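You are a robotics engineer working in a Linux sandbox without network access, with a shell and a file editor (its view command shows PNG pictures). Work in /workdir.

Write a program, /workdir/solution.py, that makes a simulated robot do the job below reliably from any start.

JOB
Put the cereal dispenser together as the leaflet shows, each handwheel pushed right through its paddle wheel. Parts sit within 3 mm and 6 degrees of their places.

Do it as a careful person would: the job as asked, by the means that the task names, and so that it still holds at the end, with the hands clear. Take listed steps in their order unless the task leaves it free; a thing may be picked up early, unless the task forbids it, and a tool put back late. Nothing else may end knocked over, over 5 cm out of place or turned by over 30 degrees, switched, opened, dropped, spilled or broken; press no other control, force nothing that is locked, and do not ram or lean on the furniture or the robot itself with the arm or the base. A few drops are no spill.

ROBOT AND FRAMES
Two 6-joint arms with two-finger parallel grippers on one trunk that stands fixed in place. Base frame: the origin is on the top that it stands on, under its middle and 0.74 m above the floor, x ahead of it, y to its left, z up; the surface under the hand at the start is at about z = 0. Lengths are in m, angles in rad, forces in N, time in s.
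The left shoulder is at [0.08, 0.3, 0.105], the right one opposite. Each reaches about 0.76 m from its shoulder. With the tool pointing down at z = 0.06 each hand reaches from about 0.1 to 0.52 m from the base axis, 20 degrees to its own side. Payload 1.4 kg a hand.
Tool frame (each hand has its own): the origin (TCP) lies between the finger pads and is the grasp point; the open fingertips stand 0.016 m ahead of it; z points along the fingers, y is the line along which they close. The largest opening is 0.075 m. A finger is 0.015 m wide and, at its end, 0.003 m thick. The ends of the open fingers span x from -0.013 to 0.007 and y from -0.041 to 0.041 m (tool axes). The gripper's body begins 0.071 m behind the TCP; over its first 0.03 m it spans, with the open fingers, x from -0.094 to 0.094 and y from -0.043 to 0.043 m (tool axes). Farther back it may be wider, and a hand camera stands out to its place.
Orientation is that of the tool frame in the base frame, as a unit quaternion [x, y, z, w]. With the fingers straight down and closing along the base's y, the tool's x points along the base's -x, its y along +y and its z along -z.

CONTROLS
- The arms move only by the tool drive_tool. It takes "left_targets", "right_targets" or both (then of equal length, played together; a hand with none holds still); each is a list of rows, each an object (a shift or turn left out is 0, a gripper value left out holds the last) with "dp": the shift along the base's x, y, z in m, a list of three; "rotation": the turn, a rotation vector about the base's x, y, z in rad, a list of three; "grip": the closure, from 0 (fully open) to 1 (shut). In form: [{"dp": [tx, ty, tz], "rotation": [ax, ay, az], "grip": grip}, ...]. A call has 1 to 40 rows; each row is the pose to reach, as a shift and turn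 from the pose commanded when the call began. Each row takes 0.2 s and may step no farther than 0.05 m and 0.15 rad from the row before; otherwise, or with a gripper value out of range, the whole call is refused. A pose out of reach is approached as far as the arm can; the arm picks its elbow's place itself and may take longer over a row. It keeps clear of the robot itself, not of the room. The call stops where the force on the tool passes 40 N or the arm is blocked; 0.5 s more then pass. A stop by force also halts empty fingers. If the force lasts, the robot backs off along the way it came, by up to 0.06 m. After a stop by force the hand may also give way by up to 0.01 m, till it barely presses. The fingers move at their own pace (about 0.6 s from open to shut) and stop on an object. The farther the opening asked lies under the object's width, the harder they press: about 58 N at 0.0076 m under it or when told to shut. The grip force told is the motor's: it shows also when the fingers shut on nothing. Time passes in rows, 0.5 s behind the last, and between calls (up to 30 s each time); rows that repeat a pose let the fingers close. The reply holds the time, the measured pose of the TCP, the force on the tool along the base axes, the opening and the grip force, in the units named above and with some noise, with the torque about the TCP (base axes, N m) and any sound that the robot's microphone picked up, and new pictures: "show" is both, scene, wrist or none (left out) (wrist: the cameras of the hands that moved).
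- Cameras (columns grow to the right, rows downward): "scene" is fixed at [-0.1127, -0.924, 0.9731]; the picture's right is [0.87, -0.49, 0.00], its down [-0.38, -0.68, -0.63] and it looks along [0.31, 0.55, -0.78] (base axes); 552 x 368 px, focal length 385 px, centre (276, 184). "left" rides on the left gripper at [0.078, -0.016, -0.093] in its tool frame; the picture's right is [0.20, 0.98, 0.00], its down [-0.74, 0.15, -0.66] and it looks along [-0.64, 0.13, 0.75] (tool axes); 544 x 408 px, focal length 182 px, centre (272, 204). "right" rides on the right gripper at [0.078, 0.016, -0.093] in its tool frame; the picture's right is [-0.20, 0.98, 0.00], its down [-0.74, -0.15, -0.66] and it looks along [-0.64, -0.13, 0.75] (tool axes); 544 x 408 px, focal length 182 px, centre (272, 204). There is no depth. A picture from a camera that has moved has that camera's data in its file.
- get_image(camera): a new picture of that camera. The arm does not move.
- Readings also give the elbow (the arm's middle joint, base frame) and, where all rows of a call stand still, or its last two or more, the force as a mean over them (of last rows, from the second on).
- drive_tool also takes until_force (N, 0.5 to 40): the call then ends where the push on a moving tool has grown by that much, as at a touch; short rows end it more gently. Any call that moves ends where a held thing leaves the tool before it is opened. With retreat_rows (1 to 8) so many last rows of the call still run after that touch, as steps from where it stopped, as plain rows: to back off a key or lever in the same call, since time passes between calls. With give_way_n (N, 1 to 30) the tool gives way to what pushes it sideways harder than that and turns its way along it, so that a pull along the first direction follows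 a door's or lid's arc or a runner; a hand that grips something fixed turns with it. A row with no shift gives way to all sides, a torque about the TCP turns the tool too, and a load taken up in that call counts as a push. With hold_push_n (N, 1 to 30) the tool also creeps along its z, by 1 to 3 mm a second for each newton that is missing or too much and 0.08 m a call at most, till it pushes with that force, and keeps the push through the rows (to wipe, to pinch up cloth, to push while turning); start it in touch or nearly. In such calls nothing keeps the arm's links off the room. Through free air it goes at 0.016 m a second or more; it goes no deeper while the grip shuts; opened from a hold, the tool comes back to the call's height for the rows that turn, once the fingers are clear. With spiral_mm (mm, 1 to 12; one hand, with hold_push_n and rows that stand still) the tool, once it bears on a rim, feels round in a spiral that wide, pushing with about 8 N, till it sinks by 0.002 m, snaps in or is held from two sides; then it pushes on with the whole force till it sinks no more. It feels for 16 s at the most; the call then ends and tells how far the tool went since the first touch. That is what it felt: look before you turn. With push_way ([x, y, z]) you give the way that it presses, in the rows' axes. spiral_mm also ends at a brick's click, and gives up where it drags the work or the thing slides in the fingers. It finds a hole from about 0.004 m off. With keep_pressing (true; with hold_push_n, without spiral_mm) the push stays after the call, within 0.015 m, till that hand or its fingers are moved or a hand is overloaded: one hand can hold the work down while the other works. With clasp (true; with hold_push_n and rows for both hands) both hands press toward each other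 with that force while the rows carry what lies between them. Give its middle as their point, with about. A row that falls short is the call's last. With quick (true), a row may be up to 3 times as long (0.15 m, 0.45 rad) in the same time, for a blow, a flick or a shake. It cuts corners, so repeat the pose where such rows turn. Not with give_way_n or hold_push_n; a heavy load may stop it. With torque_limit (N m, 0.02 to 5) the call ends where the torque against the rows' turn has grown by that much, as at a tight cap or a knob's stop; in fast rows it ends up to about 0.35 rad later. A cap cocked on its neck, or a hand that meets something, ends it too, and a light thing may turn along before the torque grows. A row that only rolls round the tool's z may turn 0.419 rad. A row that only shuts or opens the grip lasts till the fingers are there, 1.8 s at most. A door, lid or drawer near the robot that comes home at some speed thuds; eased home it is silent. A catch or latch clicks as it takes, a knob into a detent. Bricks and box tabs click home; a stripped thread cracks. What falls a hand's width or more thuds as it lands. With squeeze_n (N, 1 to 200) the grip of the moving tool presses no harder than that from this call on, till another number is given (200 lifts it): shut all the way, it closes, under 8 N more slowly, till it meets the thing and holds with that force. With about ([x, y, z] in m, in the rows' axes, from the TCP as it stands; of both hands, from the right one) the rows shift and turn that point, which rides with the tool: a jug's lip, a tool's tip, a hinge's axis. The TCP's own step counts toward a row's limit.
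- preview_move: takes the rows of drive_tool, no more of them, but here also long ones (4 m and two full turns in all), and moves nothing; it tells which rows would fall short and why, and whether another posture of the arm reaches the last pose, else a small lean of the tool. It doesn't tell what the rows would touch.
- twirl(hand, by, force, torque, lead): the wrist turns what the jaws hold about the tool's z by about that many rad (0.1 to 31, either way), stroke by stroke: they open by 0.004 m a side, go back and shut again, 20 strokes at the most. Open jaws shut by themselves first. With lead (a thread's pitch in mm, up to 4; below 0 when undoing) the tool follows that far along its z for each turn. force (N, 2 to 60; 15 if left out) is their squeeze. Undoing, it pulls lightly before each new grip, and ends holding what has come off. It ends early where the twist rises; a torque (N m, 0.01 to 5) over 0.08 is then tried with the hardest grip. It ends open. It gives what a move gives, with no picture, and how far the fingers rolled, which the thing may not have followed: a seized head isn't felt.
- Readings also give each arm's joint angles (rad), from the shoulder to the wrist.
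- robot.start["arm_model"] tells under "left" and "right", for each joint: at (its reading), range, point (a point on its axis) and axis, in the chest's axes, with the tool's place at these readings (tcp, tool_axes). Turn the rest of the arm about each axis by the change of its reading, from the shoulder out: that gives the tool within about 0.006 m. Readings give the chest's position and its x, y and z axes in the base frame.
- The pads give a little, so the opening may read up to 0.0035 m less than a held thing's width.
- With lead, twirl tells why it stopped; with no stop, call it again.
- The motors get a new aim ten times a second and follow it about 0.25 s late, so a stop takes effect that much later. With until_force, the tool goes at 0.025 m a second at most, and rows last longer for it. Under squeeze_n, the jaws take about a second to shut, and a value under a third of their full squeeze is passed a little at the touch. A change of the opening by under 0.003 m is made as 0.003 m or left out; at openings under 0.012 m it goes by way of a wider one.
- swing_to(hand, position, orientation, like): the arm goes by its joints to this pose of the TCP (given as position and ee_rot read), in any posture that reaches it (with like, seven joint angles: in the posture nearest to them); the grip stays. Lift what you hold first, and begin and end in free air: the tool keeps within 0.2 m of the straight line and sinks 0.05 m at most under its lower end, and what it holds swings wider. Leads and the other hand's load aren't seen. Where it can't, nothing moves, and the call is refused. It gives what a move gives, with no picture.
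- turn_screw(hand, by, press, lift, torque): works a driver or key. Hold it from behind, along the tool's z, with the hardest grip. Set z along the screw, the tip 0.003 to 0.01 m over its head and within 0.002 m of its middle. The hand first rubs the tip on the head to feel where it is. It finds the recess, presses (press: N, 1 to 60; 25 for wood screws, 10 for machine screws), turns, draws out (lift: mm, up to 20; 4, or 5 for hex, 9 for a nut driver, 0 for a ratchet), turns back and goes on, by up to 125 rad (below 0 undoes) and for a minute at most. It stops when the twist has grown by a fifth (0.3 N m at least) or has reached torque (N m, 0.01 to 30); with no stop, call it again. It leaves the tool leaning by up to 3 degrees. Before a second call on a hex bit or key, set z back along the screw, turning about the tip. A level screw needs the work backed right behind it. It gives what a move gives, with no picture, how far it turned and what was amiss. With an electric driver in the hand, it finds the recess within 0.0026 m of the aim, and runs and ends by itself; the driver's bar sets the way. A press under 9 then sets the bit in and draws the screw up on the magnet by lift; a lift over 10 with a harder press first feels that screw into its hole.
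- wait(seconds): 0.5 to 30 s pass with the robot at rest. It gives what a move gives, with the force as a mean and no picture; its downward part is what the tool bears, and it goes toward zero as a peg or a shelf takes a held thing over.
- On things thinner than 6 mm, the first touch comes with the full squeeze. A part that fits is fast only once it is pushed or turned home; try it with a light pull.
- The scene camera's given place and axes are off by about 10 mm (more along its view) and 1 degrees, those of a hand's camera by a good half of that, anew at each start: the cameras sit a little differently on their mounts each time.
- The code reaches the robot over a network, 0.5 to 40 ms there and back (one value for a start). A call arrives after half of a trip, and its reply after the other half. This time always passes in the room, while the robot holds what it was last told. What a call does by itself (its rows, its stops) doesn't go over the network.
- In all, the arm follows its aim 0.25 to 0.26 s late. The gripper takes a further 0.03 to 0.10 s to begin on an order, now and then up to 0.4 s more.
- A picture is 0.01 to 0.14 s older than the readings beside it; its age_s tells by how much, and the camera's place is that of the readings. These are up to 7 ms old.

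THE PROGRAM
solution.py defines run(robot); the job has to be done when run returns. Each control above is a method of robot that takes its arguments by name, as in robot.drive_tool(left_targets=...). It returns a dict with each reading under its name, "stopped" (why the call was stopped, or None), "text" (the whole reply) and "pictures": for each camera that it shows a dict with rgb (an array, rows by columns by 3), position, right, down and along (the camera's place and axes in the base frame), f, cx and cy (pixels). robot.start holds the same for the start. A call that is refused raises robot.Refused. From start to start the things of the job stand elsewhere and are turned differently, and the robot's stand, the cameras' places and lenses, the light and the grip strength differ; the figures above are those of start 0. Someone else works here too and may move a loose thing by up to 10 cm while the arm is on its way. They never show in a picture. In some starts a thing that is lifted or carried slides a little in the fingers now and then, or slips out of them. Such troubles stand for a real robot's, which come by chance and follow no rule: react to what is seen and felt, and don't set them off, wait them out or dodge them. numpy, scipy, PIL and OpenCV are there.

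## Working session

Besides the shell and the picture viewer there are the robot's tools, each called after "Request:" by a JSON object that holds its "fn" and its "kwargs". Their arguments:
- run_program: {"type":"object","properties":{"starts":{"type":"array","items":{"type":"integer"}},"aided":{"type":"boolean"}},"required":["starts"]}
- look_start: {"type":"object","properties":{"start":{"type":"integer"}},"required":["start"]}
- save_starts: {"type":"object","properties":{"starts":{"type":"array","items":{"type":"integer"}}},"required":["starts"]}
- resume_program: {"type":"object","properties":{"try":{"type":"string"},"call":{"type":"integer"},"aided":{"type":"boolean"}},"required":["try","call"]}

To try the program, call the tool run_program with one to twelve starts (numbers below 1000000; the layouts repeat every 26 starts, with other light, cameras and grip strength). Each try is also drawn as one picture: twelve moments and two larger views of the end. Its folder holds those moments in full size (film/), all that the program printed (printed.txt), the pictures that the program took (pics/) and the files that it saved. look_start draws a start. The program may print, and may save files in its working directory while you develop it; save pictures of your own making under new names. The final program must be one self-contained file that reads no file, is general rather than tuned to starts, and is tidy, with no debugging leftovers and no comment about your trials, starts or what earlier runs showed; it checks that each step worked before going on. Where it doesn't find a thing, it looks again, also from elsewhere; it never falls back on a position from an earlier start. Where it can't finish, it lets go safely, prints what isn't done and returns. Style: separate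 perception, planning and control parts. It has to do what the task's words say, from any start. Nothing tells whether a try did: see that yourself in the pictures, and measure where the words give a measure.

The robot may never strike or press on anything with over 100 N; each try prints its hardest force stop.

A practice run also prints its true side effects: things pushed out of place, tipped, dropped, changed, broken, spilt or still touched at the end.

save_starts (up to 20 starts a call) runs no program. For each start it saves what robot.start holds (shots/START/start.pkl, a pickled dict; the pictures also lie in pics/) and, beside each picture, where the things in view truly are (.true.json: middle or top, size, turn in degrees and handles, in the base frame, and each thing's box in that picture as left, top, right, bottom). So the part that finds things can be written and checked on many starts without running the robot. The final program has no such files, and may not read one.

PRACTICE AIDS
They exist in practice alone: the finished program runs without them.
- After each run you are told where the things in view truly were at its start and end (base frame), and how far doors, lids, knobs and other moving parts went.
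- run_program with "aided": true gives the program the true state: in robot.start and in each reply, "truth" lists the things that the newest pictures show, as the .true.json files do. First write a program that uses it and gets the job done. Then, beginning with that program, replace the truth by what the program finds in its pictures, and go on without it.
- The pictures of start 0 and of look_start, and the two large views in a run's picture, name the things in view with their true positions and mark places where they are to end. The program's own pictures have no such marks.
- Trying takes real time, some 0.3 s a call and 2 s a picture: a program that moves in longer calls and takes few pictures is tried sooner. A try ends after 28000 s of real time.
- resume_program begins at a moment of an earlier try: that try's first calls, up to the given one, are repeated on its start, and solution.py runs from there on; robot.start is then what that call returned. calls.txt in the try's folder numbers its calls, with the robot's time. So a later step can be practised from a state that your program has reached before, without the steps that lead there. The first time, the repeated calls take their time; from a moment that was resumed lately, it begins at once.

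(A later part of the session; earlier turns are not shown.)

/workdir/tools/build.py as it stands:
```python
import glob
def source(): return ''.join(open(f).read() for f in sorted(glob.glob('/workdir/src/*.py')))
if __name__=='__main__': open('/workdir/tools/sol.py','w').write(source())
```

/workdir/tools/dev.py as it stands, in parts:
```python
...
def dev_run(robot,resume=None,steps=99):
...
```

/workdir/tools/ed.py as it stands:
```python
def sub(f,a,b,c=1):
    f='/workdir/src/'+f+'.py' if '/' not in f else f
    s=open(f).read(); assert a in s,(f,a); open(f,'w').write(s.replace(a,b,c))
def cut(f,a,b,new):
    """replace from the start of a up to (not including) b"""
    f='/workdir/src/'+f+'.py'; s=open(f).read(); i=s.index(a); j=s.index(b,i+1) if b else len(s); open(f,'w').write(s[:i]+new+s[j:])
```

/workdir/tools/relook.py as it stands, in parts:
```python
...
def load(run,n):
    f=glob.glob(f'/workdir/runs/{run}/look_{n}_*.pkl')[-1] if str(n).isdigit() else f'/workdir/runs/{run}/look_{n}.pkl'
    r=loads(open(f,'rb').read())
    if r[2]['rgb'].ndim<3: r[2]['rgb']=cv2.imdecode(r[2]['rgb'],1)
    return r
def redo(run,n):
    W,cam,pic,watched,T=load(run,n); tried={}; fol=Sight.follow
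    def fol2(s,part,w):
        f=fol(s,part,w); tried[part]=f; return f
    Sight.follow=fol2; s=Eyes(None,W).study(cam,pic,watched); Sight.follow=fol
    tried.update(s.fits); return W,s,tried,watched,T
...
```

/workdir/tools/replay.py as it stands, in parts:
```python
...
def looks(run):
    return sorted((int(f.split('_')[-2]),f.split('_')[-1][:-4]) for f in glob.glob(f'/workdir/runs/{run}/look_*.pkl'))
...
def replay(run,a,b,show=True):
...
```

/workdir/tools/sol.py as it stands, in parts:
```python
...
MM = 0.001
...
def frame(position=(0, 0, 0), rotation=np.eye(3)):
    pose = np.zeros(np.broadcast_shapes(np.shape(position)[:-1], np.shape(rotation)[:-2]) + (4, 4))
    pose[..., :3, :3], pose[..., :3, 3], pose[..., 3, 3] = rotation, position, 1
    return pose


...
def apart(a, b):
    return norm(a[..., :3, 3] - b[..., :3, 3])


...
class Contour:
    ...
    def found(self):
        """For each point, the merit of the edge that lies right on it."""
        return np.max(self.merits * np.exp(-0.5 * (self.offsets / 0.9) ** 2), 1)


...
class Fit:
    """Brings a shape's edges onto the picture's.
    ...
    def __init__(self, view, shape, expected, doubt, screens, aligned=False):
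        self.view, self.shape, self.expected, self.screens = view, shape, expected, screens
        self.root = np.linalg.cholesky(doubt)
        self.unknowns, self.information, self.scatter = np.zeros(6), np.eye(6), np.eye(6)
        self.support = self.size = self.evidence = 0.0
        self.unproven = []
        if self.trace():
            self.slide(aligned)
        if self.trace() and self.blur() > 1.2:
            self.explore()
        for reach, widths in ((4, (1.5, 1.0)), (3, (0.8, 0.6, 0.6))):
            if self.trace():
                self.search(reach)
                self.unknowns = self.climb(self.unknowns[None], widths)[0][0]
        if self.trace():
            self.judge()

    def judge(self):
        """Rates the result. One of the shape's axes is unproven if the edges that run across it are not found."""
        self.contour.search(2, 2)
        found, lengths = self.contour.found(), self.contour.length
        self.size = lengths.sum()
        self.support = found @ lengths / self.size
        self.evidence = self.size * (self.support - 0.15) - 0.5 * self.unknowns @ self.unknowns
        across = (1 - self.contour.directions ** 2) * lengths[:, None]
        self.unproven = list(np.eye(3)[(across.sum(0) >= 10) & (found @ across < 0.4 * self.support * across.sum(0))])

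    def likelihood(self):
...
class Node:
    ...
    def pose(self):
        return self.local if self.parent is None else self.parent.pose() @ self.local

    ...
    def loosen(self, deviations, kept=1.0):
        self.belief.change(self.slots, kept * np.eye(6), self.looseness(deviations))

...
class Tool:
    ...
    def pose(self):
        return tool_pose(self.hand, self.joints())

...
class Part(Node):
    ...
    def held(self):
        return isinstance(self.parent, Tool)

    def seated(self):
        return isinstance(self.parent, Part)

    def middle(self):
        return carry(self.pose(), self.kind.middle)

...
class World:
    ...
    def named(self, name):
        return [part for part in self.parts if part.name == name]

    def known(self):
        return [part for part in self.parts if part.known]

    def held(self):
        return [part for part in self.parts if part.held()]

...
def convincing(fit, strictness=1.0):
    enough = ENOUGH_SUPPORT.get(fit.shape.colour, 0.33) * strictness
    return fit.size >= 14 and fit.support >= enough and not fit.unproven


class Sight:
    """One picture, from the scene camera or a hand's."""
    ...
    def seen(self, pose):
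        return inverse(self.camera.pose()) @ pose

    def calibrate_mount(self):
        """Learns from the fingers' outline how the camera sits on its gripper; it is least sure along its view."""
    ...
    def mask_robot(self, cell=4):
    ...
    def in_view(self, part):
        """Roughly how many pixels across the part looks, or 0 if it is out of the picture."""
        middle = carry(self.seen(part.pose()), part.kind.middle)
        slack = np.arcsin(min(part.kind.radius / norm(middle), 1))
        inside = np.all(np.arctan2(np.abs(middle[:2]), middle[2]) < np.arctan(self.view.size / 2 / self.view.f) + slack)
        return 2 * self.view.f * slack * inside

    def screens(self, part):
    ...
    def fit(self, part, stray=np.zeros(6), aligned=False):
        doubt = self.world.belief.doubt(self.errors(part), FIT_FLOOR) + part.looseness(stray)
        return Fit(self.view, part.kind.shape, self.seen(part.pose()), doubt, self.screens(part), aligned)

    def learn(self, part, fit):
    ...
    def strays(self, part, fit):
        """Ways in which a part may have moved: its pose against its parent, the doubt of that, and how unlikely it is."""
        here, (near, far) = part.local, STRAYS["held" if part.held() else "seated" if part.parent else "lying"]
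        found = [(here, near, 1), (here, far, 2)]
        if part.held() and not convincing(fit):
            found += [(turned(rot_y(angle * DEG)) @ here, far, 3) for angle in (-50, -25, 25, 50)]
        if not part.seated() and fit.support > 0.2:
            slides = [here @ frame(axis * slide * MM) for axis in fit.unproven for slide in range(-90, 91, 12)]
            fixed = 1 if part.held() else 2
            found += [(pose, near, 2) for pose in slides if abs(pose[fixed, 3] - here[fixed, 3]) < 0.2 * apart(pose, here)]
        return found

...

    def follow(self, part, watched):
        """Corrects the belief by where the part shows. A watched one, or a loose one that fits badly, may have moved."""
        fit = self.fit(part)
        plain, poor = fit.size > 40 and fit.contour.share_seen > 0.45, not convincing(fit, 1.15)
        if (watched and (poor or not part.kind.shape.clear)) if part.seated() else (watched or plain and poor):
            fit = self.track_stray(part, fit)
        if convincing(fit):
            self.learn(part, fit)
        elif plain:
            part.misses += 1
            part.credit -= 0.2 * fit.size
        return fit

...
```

View /workdir/view/a.png

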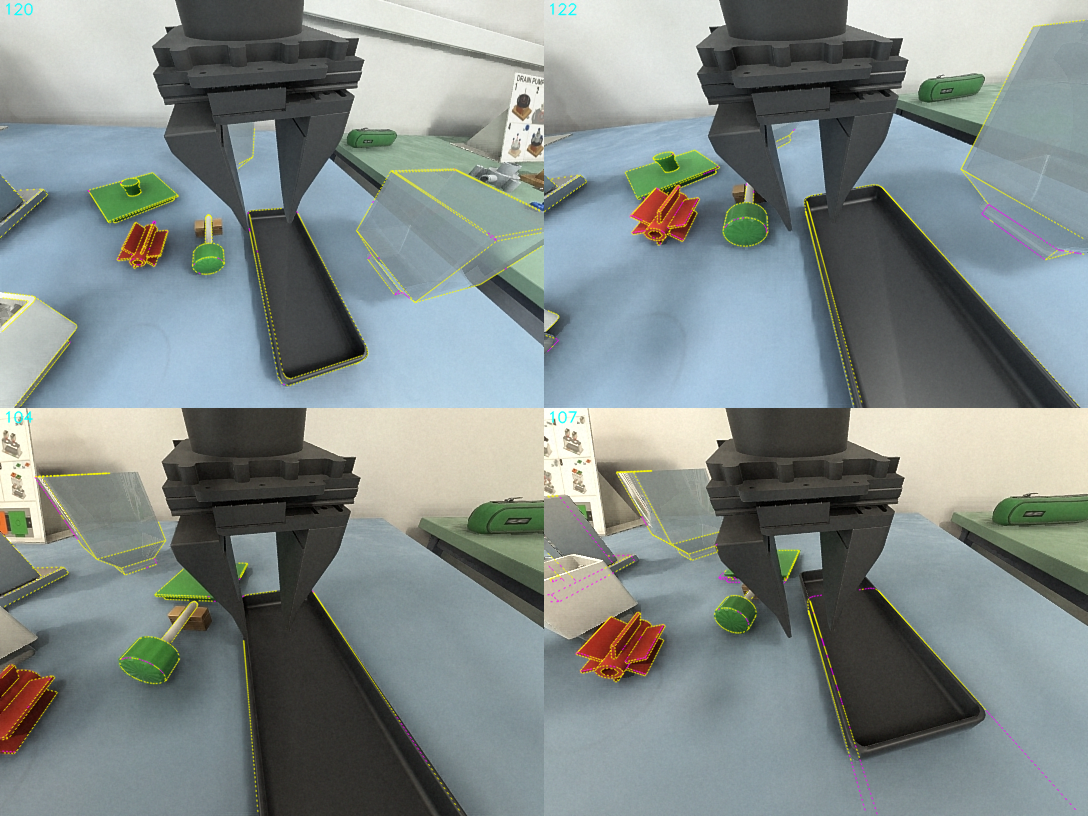

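```bash
cd /workdir && export OMP_NUM_THREADS=1 OPENBLAS_NUM_THREADS=1 && cat > /tmp/a.py <<'E'
exec(open('/workdir/tools/replay.py').read().split("\nif __name__")[0])
for run,n in (('027_start2','107_right'),('027_start2','109_right'),('027_start2','114_right'),('027_start2','104_right'),('027_start11','120_right')):
    W,cam,pic,w,T=load(run,n); s=Sight(W,cam,pic); s.calibrate_mount(); s.mask_robot(); p=W.named('tray')[0]
    for o in W.known():
        if o is not p and s.in_view(o)>15: s.follow(o,False)
    here=p.local; out=''
    for d in (0,-72,-60,-48,-24,-12,12,24,48,60,72):
        p.local=here@at(d); f=s.fit(p,STRAYS['held' if p.held() else 'lying'][0]); c=f.contour
        ac=(1-c.directions**2)*c.length[:,None]
        out+=' | %d: %.2f/%d x%.2f/%d'%(d,f.support,f.size,(c.found()@ac/np.maximum(ac.sum(0),1e-9))[0],ac.sum(0)[0])
    print(n,out)
E
python3 /tmp/a.py
```

```text
107_right  | 0: 0.41/346 x0.04/117 | -72: 0.48/322 x0.17/24 | -60: 0.52/341 x0.17/20 | -48: 0.53/347 x0.20/17 | -24: 0.56/296 x0.34/11 | -12: 0.53/283 x0.15/34 | 12: 0.40/267 x0.38/101 | 24: 0.58/267 x0.45/99 | 48: 0.41/216 x0.05/88 | 60: 0.37/192 x0.05/82 | 72: 0.35/177 x0.04/78
109_right  | 0: 0.40/336 x0.06/110 | -72: 0.49/315 x0.18/23 | -60: 0.51/333 x0.22/20 | -48: 0.53/340 x0.27/17 | -24: 0.55/288 x0.43/12 | -12: 0.53/276 x0.22/34 | 12: 0.47/291 x0.20/107 | 24: 0.59/267 x0.49/101 | 48: 0.39/210 x0.05/88 | 60: 0.37/196 x0.03/85 | 72: 0.36/177 x0.04/80
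114_right  | 0: 0.36/285 x0.01/126 | -72: 0.53/287 x0.07/16 | -60: 0.56/278 x0.08/13 | -48: 0.58/282 x0.10/9 | -24: 0.60/219 x0.04/4 | -12: 0.54/210 x0.01/25 | 12: 0.58/218 x0.39/107 | 24: 0.59/205 x0.45/103 | 48: 0.34/155 x0.03/89 | 60: 0.30/134 x0.03/83 | 72: 0.28/117 x0.03/77
104_right  | 0: 0.59/137 x0.05/16 | -72: 0.22/295 x0.09/18 | -60: 0.29/281 x0.15/14 | -48: 0.28/287 x0.39/12 | -24: 0.26/248 x0.83/12 | -12: 0.14/178 x0.04/11 | 12: 0.09/267 x0.05/117 | 24: 0.12/222 x0.06/109 | 48: 0.13/176 x0.08/94 | 60: 0.13/155 x0.07/91 | 72: 0.13/137 x0.08/85
120_right  | 0: 0.59/230 x0.58/69 | -72: 0.52/243 x0.07/21 | -60: 0.52/235 x0.06/20 | -48: 0.51/227 x0.08/20 | -24: 0.52/218 x0.20/30 | -12: 0.48/238 x0.23/72 | 12: 0.56/223 x0.47/69 | 24: 0.38/193 x0.03/65 | 48: 0.33/159 x0.02/60 | 60: 0.31/146 x0.03/58 | 72: 0.27/132 x0.02/57
```

```bash
cd /workdir && export OMP_NUM_THREADS=1 OPENBLAS_NUM_THREADS=1 && cat > /tmp/e.py <<'E'
exec(open('/workdir/tools/ed.py').read())
sub('e_fit','''        self.unproven = []
''','''        self.proofs, self.unproven = np.zeros(3), np.zeros(3, bool)
''')
sub('e_fit','''        self.unproven = list(np.eye(3)[(across.sum(0) >= 10) & (found @ across < 0.4 * self.support * across.sum(0))])
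''','''        self.proofs = (found - 0.15) @ across
        self.unproven = (across.sum(0) >= 10) & (found @ across < 0.4 * self.support * across.sum(0))
''')
sub('g_sight','and not fit.unproven\n','and not fit.unproven.any()\n')
sub('g_sight','''        return Fit(self.view, part.kind.shape, self.seen(part.pose()), doubt, self.screens(part), aligned)
''','''        fit = Fit(self.view, part.kind.shape, self.seen(part.pose()), doubt, self.screens(part), aligned)
        fit.unproven &= not part.seated()
        return fit
''')
cut('g_sight','        if not part.seated() and fit.support > 0.2:','    def follow','''        if fit.support > 0.2:
            slides = [here @ frame(axis * slide * MM) for axis in np.eye(3)[fit.unproven] for slide in range(-96, 97, 12)]
            fixed = 1 if part.held() else 2
            found += [(pose, near, 2) for pose in slides if abs(pose[fixed, 3] - here[fixed, 3]) < 0.3 * apart(pose, here)]
        return found

    def track_stray(self, part, fit):
        """Takes the part to have moved if that suits the picture clearly better, along the unproven axes if there are any."""
        merit = (lambda tried: tried.proofs[fit.unproven].min()) if fit.unproven.any() else lambda tried: tried.evidence
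        best, least = (part.local, np.zeros(6)), max(merit(fit), 0)
        for part.local, stray, unlikely in self.strays(part, fit):
            moved = self.fit(part, stray)
            weighed = (merit(moved) - 1 - 2 * unlikely) / (1 + 0.12 * unlikely)
            if convincing(moved, 1.15) and moved.size > 30 and weighed > least:
                best, least = (part.local, stray), weighed
        part.local = best[0]
        part.loosen(best[1])
        return self.fit(part) if best[1].any() else fit

''')
E
python3 /tmp/e.py; python3 tools/build.py; cat > /tmp/a.py <<'E'
exec(open('/workdir/tools/replay.py').read().split("\nif __name__")[0])
for run,a,b in (('027_start11',120,125),('027_start2',98,120)):
  for n,cam in looks(run):
    if a<=n<=b:
        t0=time.time(); W,s,tried,watched,T=redo(run,'%d_%s'%(n,cam)); p=W.named('tray')[0]; t=[t for t in T if 'tray' in t['name']]
        if p in tried and t: print(run,n,cam,'w' if p in watched else '', 'held' if p.held() else '', p in s.fits,'%.2f/%d'%(tried[p].support,tried[p].size),tried[p].unproven*1,((p.middle()-t[0]['centre'])/MM).round(),'%.1fs'%(time.time()-t0))
E
python3 /tmp/a.py; cat > solution.py <<'E'
exec(open('/workdir/tools/dev.py').read())
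def run(robot): dev_run(robot)
E
```

```text
027_start11 120 right w  True 0.58/229 [0 0 0] [27.  4. -1.] 0.2s
027_start11 122 right w  True 0.68/343 [0 0 0] [30.  2. -1.] 0.6s
027_start2 102 right w  True 0.67/173 [0 0 0] [ 9. -1. -0.] 0.6s
027_start2 104 right w  True 0.65/181 [0 0 0] [ 9. -2. -0.] 0.2s
027_start2 105 scene   True 0.72/62 [0 0 0] [-12.  -3.  -0.] 0.3s
027_start2 107 right w  True 0.58/267 [0 0 0] [12. -2. -1.] 0.6s
027_start2 109 right w  True 0.59/267 [0 0 0] [13. -2. -2.] 0.5s
027_start2 114 right w held True 0.59/205 [0 0 0] [13. -1.  0.] 0.6s
027_start2 116 scene  held False 0.39/35 [1 0 0] [ 11. -15.  -4.] 0.1s
027_start2 117 right w held True 0.45/214 [0 0 0] [ 6.  2. -7.] 0.7s
027_start2 119 right w held True 0.43/196 [0 0 0] [  7.   7. -28.] 0.5s
```

```bash
cd /workdir && ls && cat solution.py && python3 tools/build.py && wc -l src/* tools/sol.py && cat tools/dev.py && cat tools/sm tools/lg
```

```text
old
pics
runs
shots
solution.py
src
start0
tools
view
exec(open('/workdir/tools/dev.py').read())
def run(robot): dev_run(robot)
   128 src/a_math.py
    99 src/b_shape.py
   103 src/c_arm.py
   186 src/d_parts.py
   293 src/e_fit.py
   217 src/f_world.py
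   283 src/g_sight.py
   180 src/j_room.py
   431 src/k_plan.py
   154 src/m_control.py
   225 src/n_handle.py
   170 src/p_job.py
  2469 tools/sol.py
  4938 total
"""Dev harness: exec'd by solution.py. Logs calls, pictures and checkpoints."""
import os
os.environ['OMP_NUM_THREADS']='1'; os.environ['OPENBLAS_NUM_THREADS']='1'
import sys,pickle,time,json,io,types,copy
sys.path.insert(0,'/workdir/tools')
exec(open('/workdir/tools/dbg.py').read())
import sol
class Rec:
    def __init__(s,robot,n=0): s.r=robot; s.n=n; s.start=robot.start; s.Refused=robot.Refused; s.truth={}; s.T=None; s.t=0; s.last=None
    def __getattr__(s,k):
        if k.startswith('__'): raise AttributeError(k)
        f=getattr(s.r,k)
        def g(**kw):
            r=f(**kw); s.n+=1; s.t=r.get('t',s.t); s.last=r
            if r.get('truth') and r.get('pictures'): s.T=r['truth']
            if k=='drive_tool':
                with open('moves.pkl','ab') as o: pickle.dump((s.n,kw,{a:b for a,b in r.items() if a not in('pictures','truth')}),o)
                if r['stopped'] or 'short' in r['text'] or 'sound' in r['text'].lower(): log('  TEXT',r['stopped'],' | '.join([l for l in r['text'].split('\n') if not l.startswith(('left_','right_','chest','t:','truth','left joints','right joints'))][:3]))
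            return r
        return g
REC=None
Part.sightings=Part.credit=Part.holes_seen=Part.times_moved=0; Part.fallen=False; Part.grasp=None; Grasp.margins=1.0
def log(*a):
    with open('log.txt','a') as o: print('%3d %5.0f'%(REC.n,REC.t),*a,file=o)
class P(pickle.Pickler):
    def persistent_id(s,o):
        if isinstance(o,Rec): return 'robot'
        if isinstance(o,Kind): return 'kind:'+KN[id(o)]
KN={}
KINDS={}
def kinds():
    if not KINDS:
        KINDS.update({'stand':stand_kind(),'tray':tray_kind(),'bridge':bridge_kind(),'chute':chute_kind(),'paddle wheel':paddle_kind(),'hopper':hopper_kind()})
        for c in('orange','green'): KINDS[c+' handwheel']=handwheel_kind(c); KINDS[c+' lid']=lid_kind(c)
    return KINDS
class U(pickle.Unpickler):
    def persistent_load(s,p): return REC if p=='robot' else kinds()[p[5:]]
def dumps(o,world):
    KN.update({id(p.kind):p.name for p in world.parts}); b=io.BytesIO(); P(b).dump(o); return b.getvalue()
def loads(b):
    o=U(io.BytesIO(b)).load()
    if isinstance(o,tuple): o[0].__dict__.setdefault('bare_spots',[])
    if isinstance(o,Job):
        o.world.__dict__.setdefault('setbacks',[])
        if hasattr(o,'arms'):
            o.hands={}
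            for n,a in o.__dict__.pop('arms').items():
                h=o.hands[n]=Hand.__new__(Hand); h.__dict__.update(world=o.world,eyes=o.eyes,name=n,arm=a,tool=a.tool,gripped=None); a.__dict__.setdefault('vigour',np.ones(6))
        if o.planner:
            o.world.__dict__.setdefault('bare_spots',[])
            for a,b in zip(o.planner.seats,leaflet_seats(o.world)): a.__dict__.update({k:v for k,v in b.__dict__.items() if k not in("part","support")})
    return o
def checkpoint(job,tag=''):
    for h in job.hands.values(): h.arm.reply={k:v for k,v in h.arm.reply.items() if k!='pictures'}
    v=job.eyes.views; job.eyes.views={}
    open('cp_%d.pkl'%REC.n,'wb').write(dumps(job,job.world)); log('CHECKPOINT',tag); job.eyes.views=v
def short(p): return ''.join(w[:2] for w in p.name.split())
def true_of(p,W):
    T=getattr(REC,'T',None)
    if not T: return None
    REC.truth.update({t['name']:t for t in T if 'stand' in t['name']}); st=REC.truth.get('dispenser stand'); c=[t for t in T if TN.get(t['name'])==p.name]
    if not c or not st: return None
    S=frame((*st['centre'][:2],0),rot_z(st['yaw']*DEG)); m=carry(inverse(W.named('stand')[0].pose()),p.middle())
    t=min(c,key=lambda t:norm(carry(inverse(S),np.array(t['centre']))-m))
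    return carry(inverse(S),np.array(t['centre'])),t,st,m
def truth(p,W):
    r=true_of(p,W)
    if r is None: return ''
    x,t,st,m=r
    return 'T %s yaw %d tilt %d z %s bel %s st %s'%((x/MM).round(1),t['yaw']-st['yaw'],t['tilt'],t['foot_top_z'],((m-x)/MM).round(0),st['centre'][:2])
def wrap(cls,name,after=None,before=None):
    f=getattr(cls,name)
    def g(self,*a,**k):
        if before: before(self,*a,**k)
        r=f(self,*a,**k)
        if after: after(self,r,*a,**k)
        return r
    setattr(cls,name,g)
class Enough(Exception): pass
sol.print=lambda *a,**k: None if str(a[0]).startswith('Trying') else print(*a,**k)
def hook(steps):
    study=Eyes.study
    def study2(self,camera,picture,watched=()):
        T=getattr(REC,'T',None) if REC.n else REC.start.get('truth')
        with open('look_%d_%s.pkl'%(REC.n,camera),'wb') as o: o.write(dumps((self.world,camera,{**picture,'rgb':cv2.imencode('.png',picture['rgb'])[1]},list(watched),T),self.world))
        t=time.time(); tried={}; fol=Sight.follow; known=set(self.world.known())
        def fol2(s,part,w):
            f=fol(s,part,w); tried[part]=f; return f
        Sight.follow=fol2
        try: s=study(self,camera,picture,watched)
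        finally: Sight.follow=fol
        out=''
        for p in self.world.parts:
            f=s.fits.get(p) or tried.get(p)
            if f is not None and (p in watched or f is not tried.get(p) or (p not in s.fits and p.misses)):
                out+=' %s%s %.2f/%d'%('!' if p not in s.fits else '+' if f is not tried.get(p) else '',short(p),f.support,f.size)
            if self.robot is not None and self.world.rests and (p in known)!=p.known: log('FOUND' if p.known else 'LOST',p.name,camera,(p.middle()/MM).round(),truth(p,self.world))
        log(' look',camera,out)
        return s
    Eyes.study=study2
    def gl(self,r,targets,*a,**k):
        e=offset(targets[-1],self.tool.pose()); R=targets[-1][:3,:3]
        log('  glide err',(R@e[:3]/MM).round(1),(R@e[3:]/DEG).round(1),'F',self.reply[self.hand+'_contact_force'])
    wrap(Arm,'glide',gl); wrap(Arm,'haul',gl)
    wrap(Arm,'grip',lambda self,r,o:log('  grip %.0f -> %.1f'%(o/MM,self.tool.opening/MM)))
    wrap(Seat,'misfit',lambda self,r,gap:log('   misfit@%.0f %.1f %.1f'%(gap/MM,r[0]/MM,r[1]/MM),(offset(self.pose_at(gap),self.part.pose())/spread(1,1)).round(1)))
    wrap(Arm,'circle',lambda self,r,t,a,rad:log('  circle',rad,'F',self.reply[self.hand+'_contact_force']))
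    wrap(Job,'verify',None,lambda self,seat,shown:log('  verify',short(seat.part),shown,'%.2f'%seat.fault()))
    def done(self,r,m):
        p=m.part; log('  DONE',p.name,(offset(m.seat.local,p.local)/spread(1,1)).round(1) if m.seat and p.parent else '',truth(p,self.world))
    def mv(self,m):
        REC.move=m; log('MOVE',m.part.name,m.take.hand,'%.1f'%m.cost,'seat' if m.seat else m.put.place.pose[:2,3],joints_for(m.take.hand,m.take.tool)/DEG//1,joints_for(m.put.hand,m.put.tool)/DEG//1,'plan %.0fs'%(time.process_time()-REC.t0))
    wrap(Job,'carry_out',done,mv)
    def st(self):
        checkpoint(self); REC.t0=time.process_time(); REC.steps=getattr(REC,'steps',0)+1 if 'steps' in REC.__dict__ else 1
        if REC.steps>steps: raise Enough()
    wrap(Job,'step',None,st)
    def rec(self):
        m=REC.__dict__.get('move'); log('TROUBLE',sys.exc_info()[1],truth(m.part,self.world) if m else '')
    wrap(Job,'recover',None,rec)
def dev_run(robot,resume=None,steps=99):
    global REC
    hook(steps); REC=Rec(robot,resume[1] if resume else 0)
    if resume:
        job=loads(open(min(glob.glob('/workdir/runs/%s*/cp_%d.pkl'%resume),key=len),'rb').read()); Job.survey=lambda s:None
        job.eyes.views={h:View(pickle.load(open('/workdir/shots/0/start.pkl','rb'))['pictures'][h]) for h in SIDES}
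    else: job=Job(REC)
    try:
        try: job.assemble(); log('FINISHED')
        except (DeadEnd,Trouble,robot.Refused) as r: log('STOPPING',r)
        job.finish(); job.eyes.look('scene')
        for s in job.planner.seats if job.planner else ():
            r=true_of(s.part,job.world)
            if r is not None:
                want=carry(s.pose(at()),s.part.kind.middle); log('END',short(s.part),((r[0]-want)/MM).round(1),'yaw',(r[1]['yaw']-r[2]['yaw']+45)%90-45,'tilt',r[1]['tilt'],'bel %.2f'%(s.fault() if s.taken() else 9))
    except Enough: pass
#!/bin/bash
# sm run : one summary per start
for d in /workdir/runs/$1*; do echo "== $(basename $d) $(tail -1 $d/log.txt | cut -c1-10)"; python3 - $d <<'P'
import sys,re
out=[];end=[]
for l in open(sys.argv[1]+'/log.txt'):
    w=l.split()
    if len(w)<3: continue
    if w[2]=='MOVE':
        m=re.match(r'.*MOVE (.*) (left|right) \S+ (seat)?',l); out.append(''.join(x[0] for x in m[1].split()) if ' ' in m[1] else m[1][:2]); out[-1]+=('' if m[3] else '>')+m[2][0].upper()
    elif w[2] in('TROUBLE','STOPPING'): out.append('\n  !%s %s\n '%(w[0],l.split(w[2])[1].split(' T [')[0].strip()[:100]))
    elif w[2]=='FINISHED': out.append('FIN')
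    elif w[2]=='END':
        v=[float(x) for x in l.split('[')[1].split(']')[0].split()]; e=sum(x*x for x in v)**.5; end.append('%s%.1f'%(w[3],e)+('/'+w[-1] if float(w[-1])>.7 else ''))
txt=' '.join(out).split('\n'); res=[]; last=None; n=0
for t in txt:
    key=re.sub(r'!\d+ ','',t).strip()
    if t.strip().startswith('!'):
        if key==last: n+=1; res[-1]=first+' x%d'%(n+1); continue
        last=key; n=0; first=t; res.append(t)
    elif len(t.split())>1 or not res: res.append(t); last=None
print(' '+'\n'.join(res)); print('  END',' '.join(end))
P
grep -v "^Trying" $d/printed.txt | tail -3 | cut -c1-200; done
#!/bin/bash
# lg [run] [from] : compact log
d=$(ls -d /workdir/runs/${1:-}* | head -1); [ -z "$1" ] && d=$(ls -d /workdir/runs/* | tail -1)
echo $d; awk -v a=${2:-0} -v b=${3:-99999} '$1>=a && $1<=b' $d/log.txt | grep -v -E "${X:-glide err|CHECKPOINT|plan 0}" | sed 's/np.float64//g;s/  */ /g' | cut -c1-${W:-150} | head -${N:-70}
```

Request:
{"fn": "run_program", "kwargs": {"starts": [0,2,5,7,10,11,20,25], "aided": true}}

```text
start 0: the program ran to its end; ended at 989 s after 513 calls; force stops 0; side effects: none; picture: runs/030_start0/film.png
truly, at the start (base frame, m): dispenser stand middle [0.274, -0.309, 0.065], turned -90.0 degrees; crumb tray middle [0.34, -0.752, 0.01], turned 3.0 degrees; dispenser bridge middle [0.278, 0.175, 0.006], turned -12.0 degrees; dispenser chute middle [0.095, -0.132, 0.033], turned -93.0 degrees; paddle wheel middle [0.121, -0.037, 0.019], turned -99.0 degrees; orange handwheel middle [0.217, 0.062, 0.017], turned -90.0 degrees; cereal hopper middle [0.371, -0.089, 0.065], turned -103.0 degrees; orange hopper lid middle [0.34, 0.041, 0.016], turned -88.0 degrees; dispenser chute middle [0.136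, -0.48, 0.033], turned -67.0 degrees; paddle wheel middle [0.18, -0.593, 0.019], turned -53.0 degrees; green handwheel middle [0.217, -0.662, 0.017], turned -90.0 degrees; cereal hopper middle [0.436, -0.412, 0.065], turned -97.0 degrees; green hopper lid middle [0.396, -0.609, 0.016], turned -84.0 degrees; dispenser leaflet middle [0.581, 0.105, 0.133], turned -86.0 degrees; card deck middle [0.585, 0.62, 0.01], turned -83.0 degrees
truly, at the end (base frame, m): dispenser stand middle [0.295, -0.337, 0.065], turned -93.0 degrees; crumb tray middle [0.294, -0.336, 0.026], turned 87.0 degrees; dispenser bridge middle [0.295, -0.337, 0.116], turned -93.0 degrees; dispenser chute middle [0.298, -0.278, 0.139], turned -92.0 degrees; paddle wheel middle [0.297, -0.278, 0.157], turned 88.0 degrees; orange handwheel middle [0.287, -0.277, 0.157], turned 93.0 degrees; cereal hopper middle [0.299, -0.278, 0.231], turned -92.0 degrees; orange hopper lid middle [0.299, -0.278, 0.305], turned -92.0 degrees; dispenser chute middle [0.292, -0.397, 0.139], turned -93.0 degrees; paddle wheel middle [0.291, -0.397, 0.157], turned 87.0 degrees; green handwheel middle [0.281, -0.396, 0.157], turned -94.0 degrees; cereal hopper middle [0.291, -0.397, 0.231], turned -93.0 degrees; green hopper lid middle [0.292, -0.396, 0.305], turned -93.0 degrees
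The dispenser is put together.

start 2: the program ran to its end; ended at 1096 s after 529 calls; force stops 0; side effects: none; picture: runs/030_start2/film.png
truly, at the start (base frame, m): dispenser stand middle [0.222, -0.207, 0.065], turned -90.0 degrees; crumb tray middle [0.249, -0.678, 0.01], turned 18.0 degrees; dispenser bridge middle [0.322, 0.276, 0.006], turned 7.0 degrees; dispenser chute middle [0.099, -0.047, 0.033], turned -71.0 degrees; paddle wheel middle [0.268, 0.072, 0.019], turned -74.0 degrees; orange handwheel middle [0.217, 0.162, 0.017], turned -90.0 degrees; cereal hopper middle [0.362, -0.082, 0.065], turned -74.0 degrees; orange hopper lid middle [0.37, 0.087, 0.016], turned -91.0 degrees; dispenser chute middle [0.179, -0.405, 0.033], turned -105.0 degrees; paddle wheel middle [0.139, -0.49, 0.019], turned -68.0 degrees; green handwheel middle [0.217, -0.562, 0.017], turned -90.0 degrees; cereal hopper middle [0.382, -0.385, 0.065], turned -123.0 degrees; green hopper lid middle [0.33, -0.542, 0.016], turned -90.0 degrees; dispenser leaflet middle [0.596, 0.16, 0.133], turned -92.0 degrees
truly, at the end (base frame, m): dispenser stand middle [0.268, -0.118, 0.065], turned -80.0 degrees; crumb tray middle [0.267, -0.117, 0.026], turned 100.0 degrees; dispenser bridge middle [0.268, -0.119, 0.116], turned -80.0 degrees; dispenser chute middle [0.257, -0.06, 0.139], turned -79.0 degrees; paddle wheel middle [0.258, -0.06, 0.157], turned 101.0 degrees; orange handwheel middle [0.247, -0.062, 0.157], turned -79.0 degrees; cereal hopper middle [0.257, -0.061, 0.231], turned -79.0 degrees; orange hopper lid middle [0.257, -0.062, 0.305], turned -169.0 degrees; dispenser chute middle [0.279, -0.178, 0.139], turned -79.0 degrees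; paddle wheel middle [0.278, -0.178, 0.157], turned -79.0 degrees; cereal hopper middle [0.28, -0.178, 0.231], turned -79.0 degrees; green hopper lid middle [0.28, -0.178, 0.305], turned -79.0 degrees
The dispenser is put together.

start 5: the program ran to its end; ended at 162 s after 74 calls; force stops 0; side effects: none; picture: runs/030_start5/film.png
truly, at the start (base frame, m): dispenser stand middle [0.236, -0.309, 0.065], turned -87.0 degrees; crumb tray middle [0.203, -0.764, 0.01], turned 6.0 degrees; dispenser bridge middle [0.209, 0.175, 0.006], turned 1.0 degrees; dispenser chute middle [0.119, -0.108, 0.033], turned -125.0 degrees; paddle wheel middle [0.244, -0.086, 0.019], turned -96.0 degrees; orange handwheel middle [0.217, 0.062, 0.017], turned -90.0 degrees; cereal hopper middle [0.371, -0.084, 0.065], turned -76.0 degrees; orange hopper lid middle [0.377, 0.045, 0.016], turned -96.0 degrees; dispenser chute middle [0.101, -0.439, 0.033], turned -98.0 degrees; paddle wheel middle [0.183, -0.498, 0.019], turned -114.0 degrees; green handwheel middle [0.217, -0.662, 0.017], turned -90.0 degrees; cereal hopper middle [0.458, -0.467, 0.065], turned -66.0 degrees; green hopper lid middle [0.344, -0.624, 0.016], turned -104.0 degrees; dispenser leaflet middle [0.591, 0.028, 0.133], turned -85.0 degrees; card deck middle [0.585, 0.62, 0.01], turned -83.0 degrees
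truly, at the end (base frame, m): dispenser stand middle [0.236, -0.309, 0.065], turned -87.0 degrees; crumb tray middle [0.203, -0.764, 0.01], turned 6.0 degrees; dispenser bridge middle [0.15, 0.14, 0.006], turned 10.0 degrees; dispenser chute middle [0.119, -0.108, 0.033], turned -125.0 degrees; paddle wheel middle [0.244, -0.086, 0.019], turned -96.0 degrees; orange handwheel middle [0.217, 0.062, 0.017], turned -90.0 degrees; cereal hopper middle [0.371, -0.084, 0.065], turned -76.0 degrees; orange hopper lid middle [0.377, 0.045, 0.016], turned -96.0 degrees; paddle wheel middle [0.183, -0.498, 0.019], turned -114.0 degrees; green handwheel middle [0.217, -0.662, 0.017], turned -90.0 degrees; cereal hopper middle [0.458, -0.467, 0.065], turned -66.0 degrees; green hopper lid middle [0.344, -0.624, 0.016], turned -104.0 degrees
Not done, or not in its place: tray, bridge, chute, chute, paddle wheel, paddle wheel, orange handwheel, green handwheel, hopper, hopper, orange lid, green lid.

start 7: the program ran to its end; ended at 1885 s after 828 calls; force stops 0; side effects: cd hopper0 is still touched; picture: runs/030_start7/film.png
truly, at the start (base frame, m): dispenser stand middle [0.191, -0.196, 0.065], turned -91.0 degrees; crumb tray middle [0.187, -0.698, 0.01], turned 2.0 degrees; dispenser bridge middle [0.268, 0.281, 0.006], turned 11.0 degrees; dispenser chute middle [0.189, 0.002, 0.033], turned -92.0 degrees; paddle wheel middle [0.219, 0.085, 0.019], turned -77.0 degrees; orange handwheel middle [0.217, 0.162, 0.017], turned -90.0 degrees; cereal hopper middle [0.387, -0.031, 0.065], turned -76.0 degrees; orange hopper lid middle [0.345, 0.121, 0.016], turned -116.0 degrees; dispenser chute middle [0.222, -0.387, 0.033], turned -87.0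 degrees; paddle wheel middle [0.332, -0.417, 0.019], turned -79.0 degrees; green handwheel middle [0.217, -0.562, 0.017], turned -90.0 degrees; cereal hopper middle [0.325, -0.318, 0.065], turned -94.0 degrees; green hopper lid middle [0.442, -0.537, 0.016], turned -83.0 degrees; dispenser leaflet middle [0.582, 0.134, 0.133], turned -94.0 degrees
truly, at the end (base frame, m): dispenser stand middle [0.29, -0.192, 0.065], turned -80.0 degrees; crumb tray middle [0.289, -0.191, 0.026], turned 100.0 degrees; dispenser bridge middle [0.29, -0.191, 0.116], turned 99.0 degrees; dispenser chute middle [0.28, -0.132, 0.139], turned -79.0 degrees; paddle wheel middle [0.3, -0.251, 0.157], turned -81.0 degrees; cereal hopper middle [0.071, -0.457, 0.081], turned -32.0 degrees; orange hopper lid middle [0.345, 0.121, 0.016], turned -116.0 degrees; dispenser chute middle [0.3, -0.25, 0.139], turned -81.0 degrees; paddle wheel middle [0.28, -0.132, 0.157], turned -79.0 degrees; cereal hopper middle [0.176, -0.503, 0.054], turned -65.0 degrees; green hopper lid middle [0.442, -0.537, 0.016], turned -83.0 degrees
Not done, or not in its place: green handwheel, hopper, hopper, orange lid, green lid.

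start 10: the program ran to its end; ended at 1091 s after 624 calls; force stops 0; side effects: none; picture: runs/030_start10/film.png
truly, at the start (base frame, m): dispenser stand middle [0.281, -0.296, 0.065], turned -99.0 degrees; crumb tray middle [0.199, -0.778, 0.01], turned 1.0 degrees; dispenser bridge middle [0.236, 0.173, 0.006], turned -8.0 degrees; dispenser chute middle [0.205, -0.094, 0.033], turned -95.0 degrees; paddle wheel middle [0.174, -0.014, 0.019], turned -92.0 degrees; orange handwheel middle [0.217, 0.062, 0.017], turned -90.0 degrees; cereal hopper middle [0.332, -0.08, 0.065], turned -87.0 degrees; orange hopper lid middle [0.347, 0.04, 0.016], turned -86.0 degrees; green handwheel middle [0.217, -0.662, 0.017], turned -90.0 degrees; cereal hopper middle [0.347, -0.515, 0.065], turned -90.0 degrees; green hopper lid middle [0.361, -0.64, 0.016], turned -96.0 degrees; dispenser leaflet middle [0.586, 0.094, 0.133], turned -93.0 degrees; card deck middle [0.585, 0.62, 0.01], turned -83.0 degrees
truly, at the end (base frame, m): dispenser stand middle [0.281, -0.296, 0.065], turned -99.0 degrees; crumb tray middle [0.281, -0.296, 0.026], turned 81.0 degrees; dispenser bridge middle [0.281, -0.296, 0.116], turned -99.0 degrees; dispenser chute middle [0.291, -0.237, 0.139], turned -99.0 degrees; paddle wheel middle [0.291, -0.237, 0.157], turned -99.0 degrees; orange handwheel middle [0.28, -0.235, 0.157], turned -105.0 degrees; cereal hopper middle [0.332, -0.08, 0.065], turned -87.0 degrees; orange hopper lid middle [0.347, 0.04, 0.016], turned -86.0 degrees; dispenser chute middle [0.272, -0.356, 0.139], turned -99.0 degrees; paddle wheel middle [0.272, -0.356, 0.157], turned -99.0 degrees; cereal hopper middle [0.347, -0.515, 0.065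], turned -90.0 degrees; green hopper lid middle [0.361, -0.64, 0.016], turned -96.0 degrees
Not done, or not in its place: green handwheel, hopper, hopper, orange lid, green lid.

start 11: the program ran to its end; ended at 1153 s after 604 calls; force stops 0; side effects: none; picture: runs/030_start11/film.png
truly, at the start (base frame, m): dispenser stand middle [0.212, -0.204, 0.065], turned -95.0 degrees; crumb tray middle [0.162, -0.656, 0.01], turned -2.0 degrees; dispenser bridge middle [0.286, 0.292, 0.006], turned -21.0 degrees; dispenser chute middle [0.166, -0.004, 0.033], turned -111.0 degrees; orange handwheel middle [0.217, 0.162, 0.017], turned -90.0 degrees; cereal hopper middle [0.414, -0.05, 0.065], turned -89.0 degrees; orange hopper lid middle [0.381, 0.12, 0.016], turned -116.0 degrees; dispenser chute middle [0.123, -0.422, 0.033], turned -109.0 degrees; paddle wheel middle [0.219, -0.49, 0.019], turned -93.0 degrees; green handwheel middle [0.217, -0.562, 0.017], turned -90.0 degrees; cereal hopper middle [0.437, -0.297, 0.065], turned -84.0 degrees; green hopper lid middle [0.342, -0.445, 0.016], turned -57.0 degrees; dispenser leaflet middle [0.588, 0.128, 0.133], turned -89.0 degrees
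truly, at the end (base frame, m): dispenser stand middle [0.288, -0.208, 0.065], turned -89.0 degrees; crumb tray middle [0.288, -0.207, 0.026], turned 92.0 degrees; dispenser bridge middle [0.288, -0.208, 0.116], turned -89.0 degrees; dispenser chute middle [0.287, -0.148, 0.139], turned -89.0 degrees; paddle wheel middle [0.286, -0.148, 0.157], turned -89.0 degrees; orange handwheel middle [0.276, -0.148, 0.157], turned -88.0 degrees; cereal hopper middle [0.287, -0.148, 0.231], turned -88.0 degrees; orange hopper lid middle [0.287, -0.147, 0.305], turned -88.0 degrees; dispenser chute middle [0.29, -0.268, 0.139], turned -88.0 degrees; green handwheel middle [0.279, -0.269, 0.157], turned -87.0 degrees; cereal hopper middle [0.291, -0.269, 0.231], turned -88.0 degrees; green hopper lid middle [0.291, -0.268, 0.305], turned -88.0 degrees
The dispenser is put together.

start 20: the program ran to its end; ended at 1068 s after 557 calls; force stops 0; side effects: none; picture: runs/030_start20/film.png
truly, at the start (base frame, m): dispenser stand middle [0.271, -0.292, 0.065], turned -88.0 degrees; crumb tray middle [0.269, -0.801, 0.01], turned 37.0 degrees; dispenser bridge middle [0.308, 0.178, 0.006], turned 6.0 degrees; dispenser chute middle [0.143, -0.145, 0.033], turned -90.0 degrees; paddle wheel middle [0.11, -0.012, 0.019], turned -58.0 degrees; orange handwheel middle [0.217, 0.062, 0.017], turned -90.0 degrees; cereal hopper middle [0.316, -0.077, 0.065], turned -86.0 degrees; orange hopper lid middle [0.385, 0.044, 0.016], turned -92.0 degrees; paddle wheel middle [0.175, -0.554, 0.019], turned -89.0 degrees; green handwheel middle [0.217, -0.662, 0.017], turned -90.0 degrees; cereal hopper middle [0.412, -0.465, 0.065], turned -90.0 degrees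; green hopper lid middle [0.418, -0.618, 0.016], turned -116.0 degrees; dispenser leaflet middle [0.592, 0.012, 0.133], turned -87.0 degrees; card deck middle [0.585, 0.62, 0.01], turned -83.0 degrees
truly, at the end (base frame, m): dispenser stand middle [0.304, -0.246, 0.065], turned -88.0 degrees; crumb tray middle [0.304, -0.245, 0.026], turned -88.0 degrees; dispenser bridge middle [0.305, -0.246, 0.116], turned 92.0 degrees; dispenser chute middle [0.302, -0.186, 0.139], turned -88.0 degrees; paddle wheel middle [0.301, -0.186, 0.157], turned -88.0 degrees; orange handwheel middle [0.291, -0.186, 0.157], turned -90.0 degrees; cereal hopper middle [0.302, -0.186, 0.231], turned -88.0 degrees; orange hopper lid middle [0.303, -0.187, 0.305], turned -88.0 degrees; dispenser chute middle [0.307, -0.306, 0.139], turned -87.0 degrees; green handwheel middle [0.295, -0.306, 0.157], turned -88.0 degrees; cereal hopper middle [0.307, -0.307, 0.231], turned -87.0 degrees; green hopper lid middle [0.308, -0.306, 0.305], turned -87.0 degrees
The dispenser is put together.

start 25: the program ran to its end; ended at 1204 s after 621 calls; force stops 0; side effects: none; picture: runs/030_start25/film.png
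truly, at the start (base frame, m): dispenser stand middle [0.278, -0.298, 0.065], turned -80.0 degrees; crumb tray middle [0.226, -0.789, 0.01], turned 25.0 degrees; dispenser bridge middle [0.313, 0.207, 0.006], turned -10.0 degrees; dispenser chute middle [0.193, -0.093, 0.033], turned -123.0 degrees; paddle wheel middle [0.201, -0.001, 0.019], turned -100.0 degrees; orange handwheel middle [0.217, 0.062, 0.017], turned -90.0 degrees; cereal hopper middle [0.359, -0.078, 0.065], turned -99.0 degrees; orange hopper lid middle [0.353, 0.071, 0.016], turned -95.0 degrees; dispenser chute middle [0.146, -0.367, 0.033], turned -87.0 degrees; paddle wheel middle [0.13, -0.58, 0.019], turned -54.0 degrees; green handwheel middle [0.217, -0.662, 0.017], turned -90.0 degrees; cereal hopper middle [0.319, -0.521, 0.065], turned -96.0 degrees; green hopper lid middle [0.417, -0.656, 0.016], turned -115.0 degrees; dispenser leaflet middle [0.613, 0.073, 0.133], turned -90.0 degrees; card deck middle [0.585, 0.62, 0.01], turned -83.0 degrees
truly, at the end (base frame, m): dispenser stand middle [0.323, -0.303, 0.065], turned -85.0 degrees; crumb tray middle [0.323, -0.302, 0.026], turned -85.0 degrees; dispenser bridge middle [0.323, -0.304, 0.116], turned 95.0 degrees; dispenser chute middle [0.318, -0.244, 0.139], turned -84.0 degrees; paddle wheel middle [0.318, -0.244, 0.157], turned -84.0 degrees; orange handwheel middle [0.308, -0.245, 0.157], turned -90.0 degrees; cereal hopper middle [0.319, -0.244, 0.231], turned -83.0 degrees; orange hopper lid middle [0.32, -0.243, 0.305], turned -173.0 degrees; dispenser chute middle [0.328, -0.363, 0.139], turned -85.0 degrees; paddle wheel middle [0.327, -0.363, 0.157], turned 95.0 degrees; green handwheel middle [0.317, -0.363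, 0.157], turned -85.0 degrees; cereal hopper middle [0.328, -0.362, 0.231], turned -85.0 degrees; green hopper lid middle [0.328, -0.362, 0.305], turned -85.0 degrees
The dispenser is put together.
```

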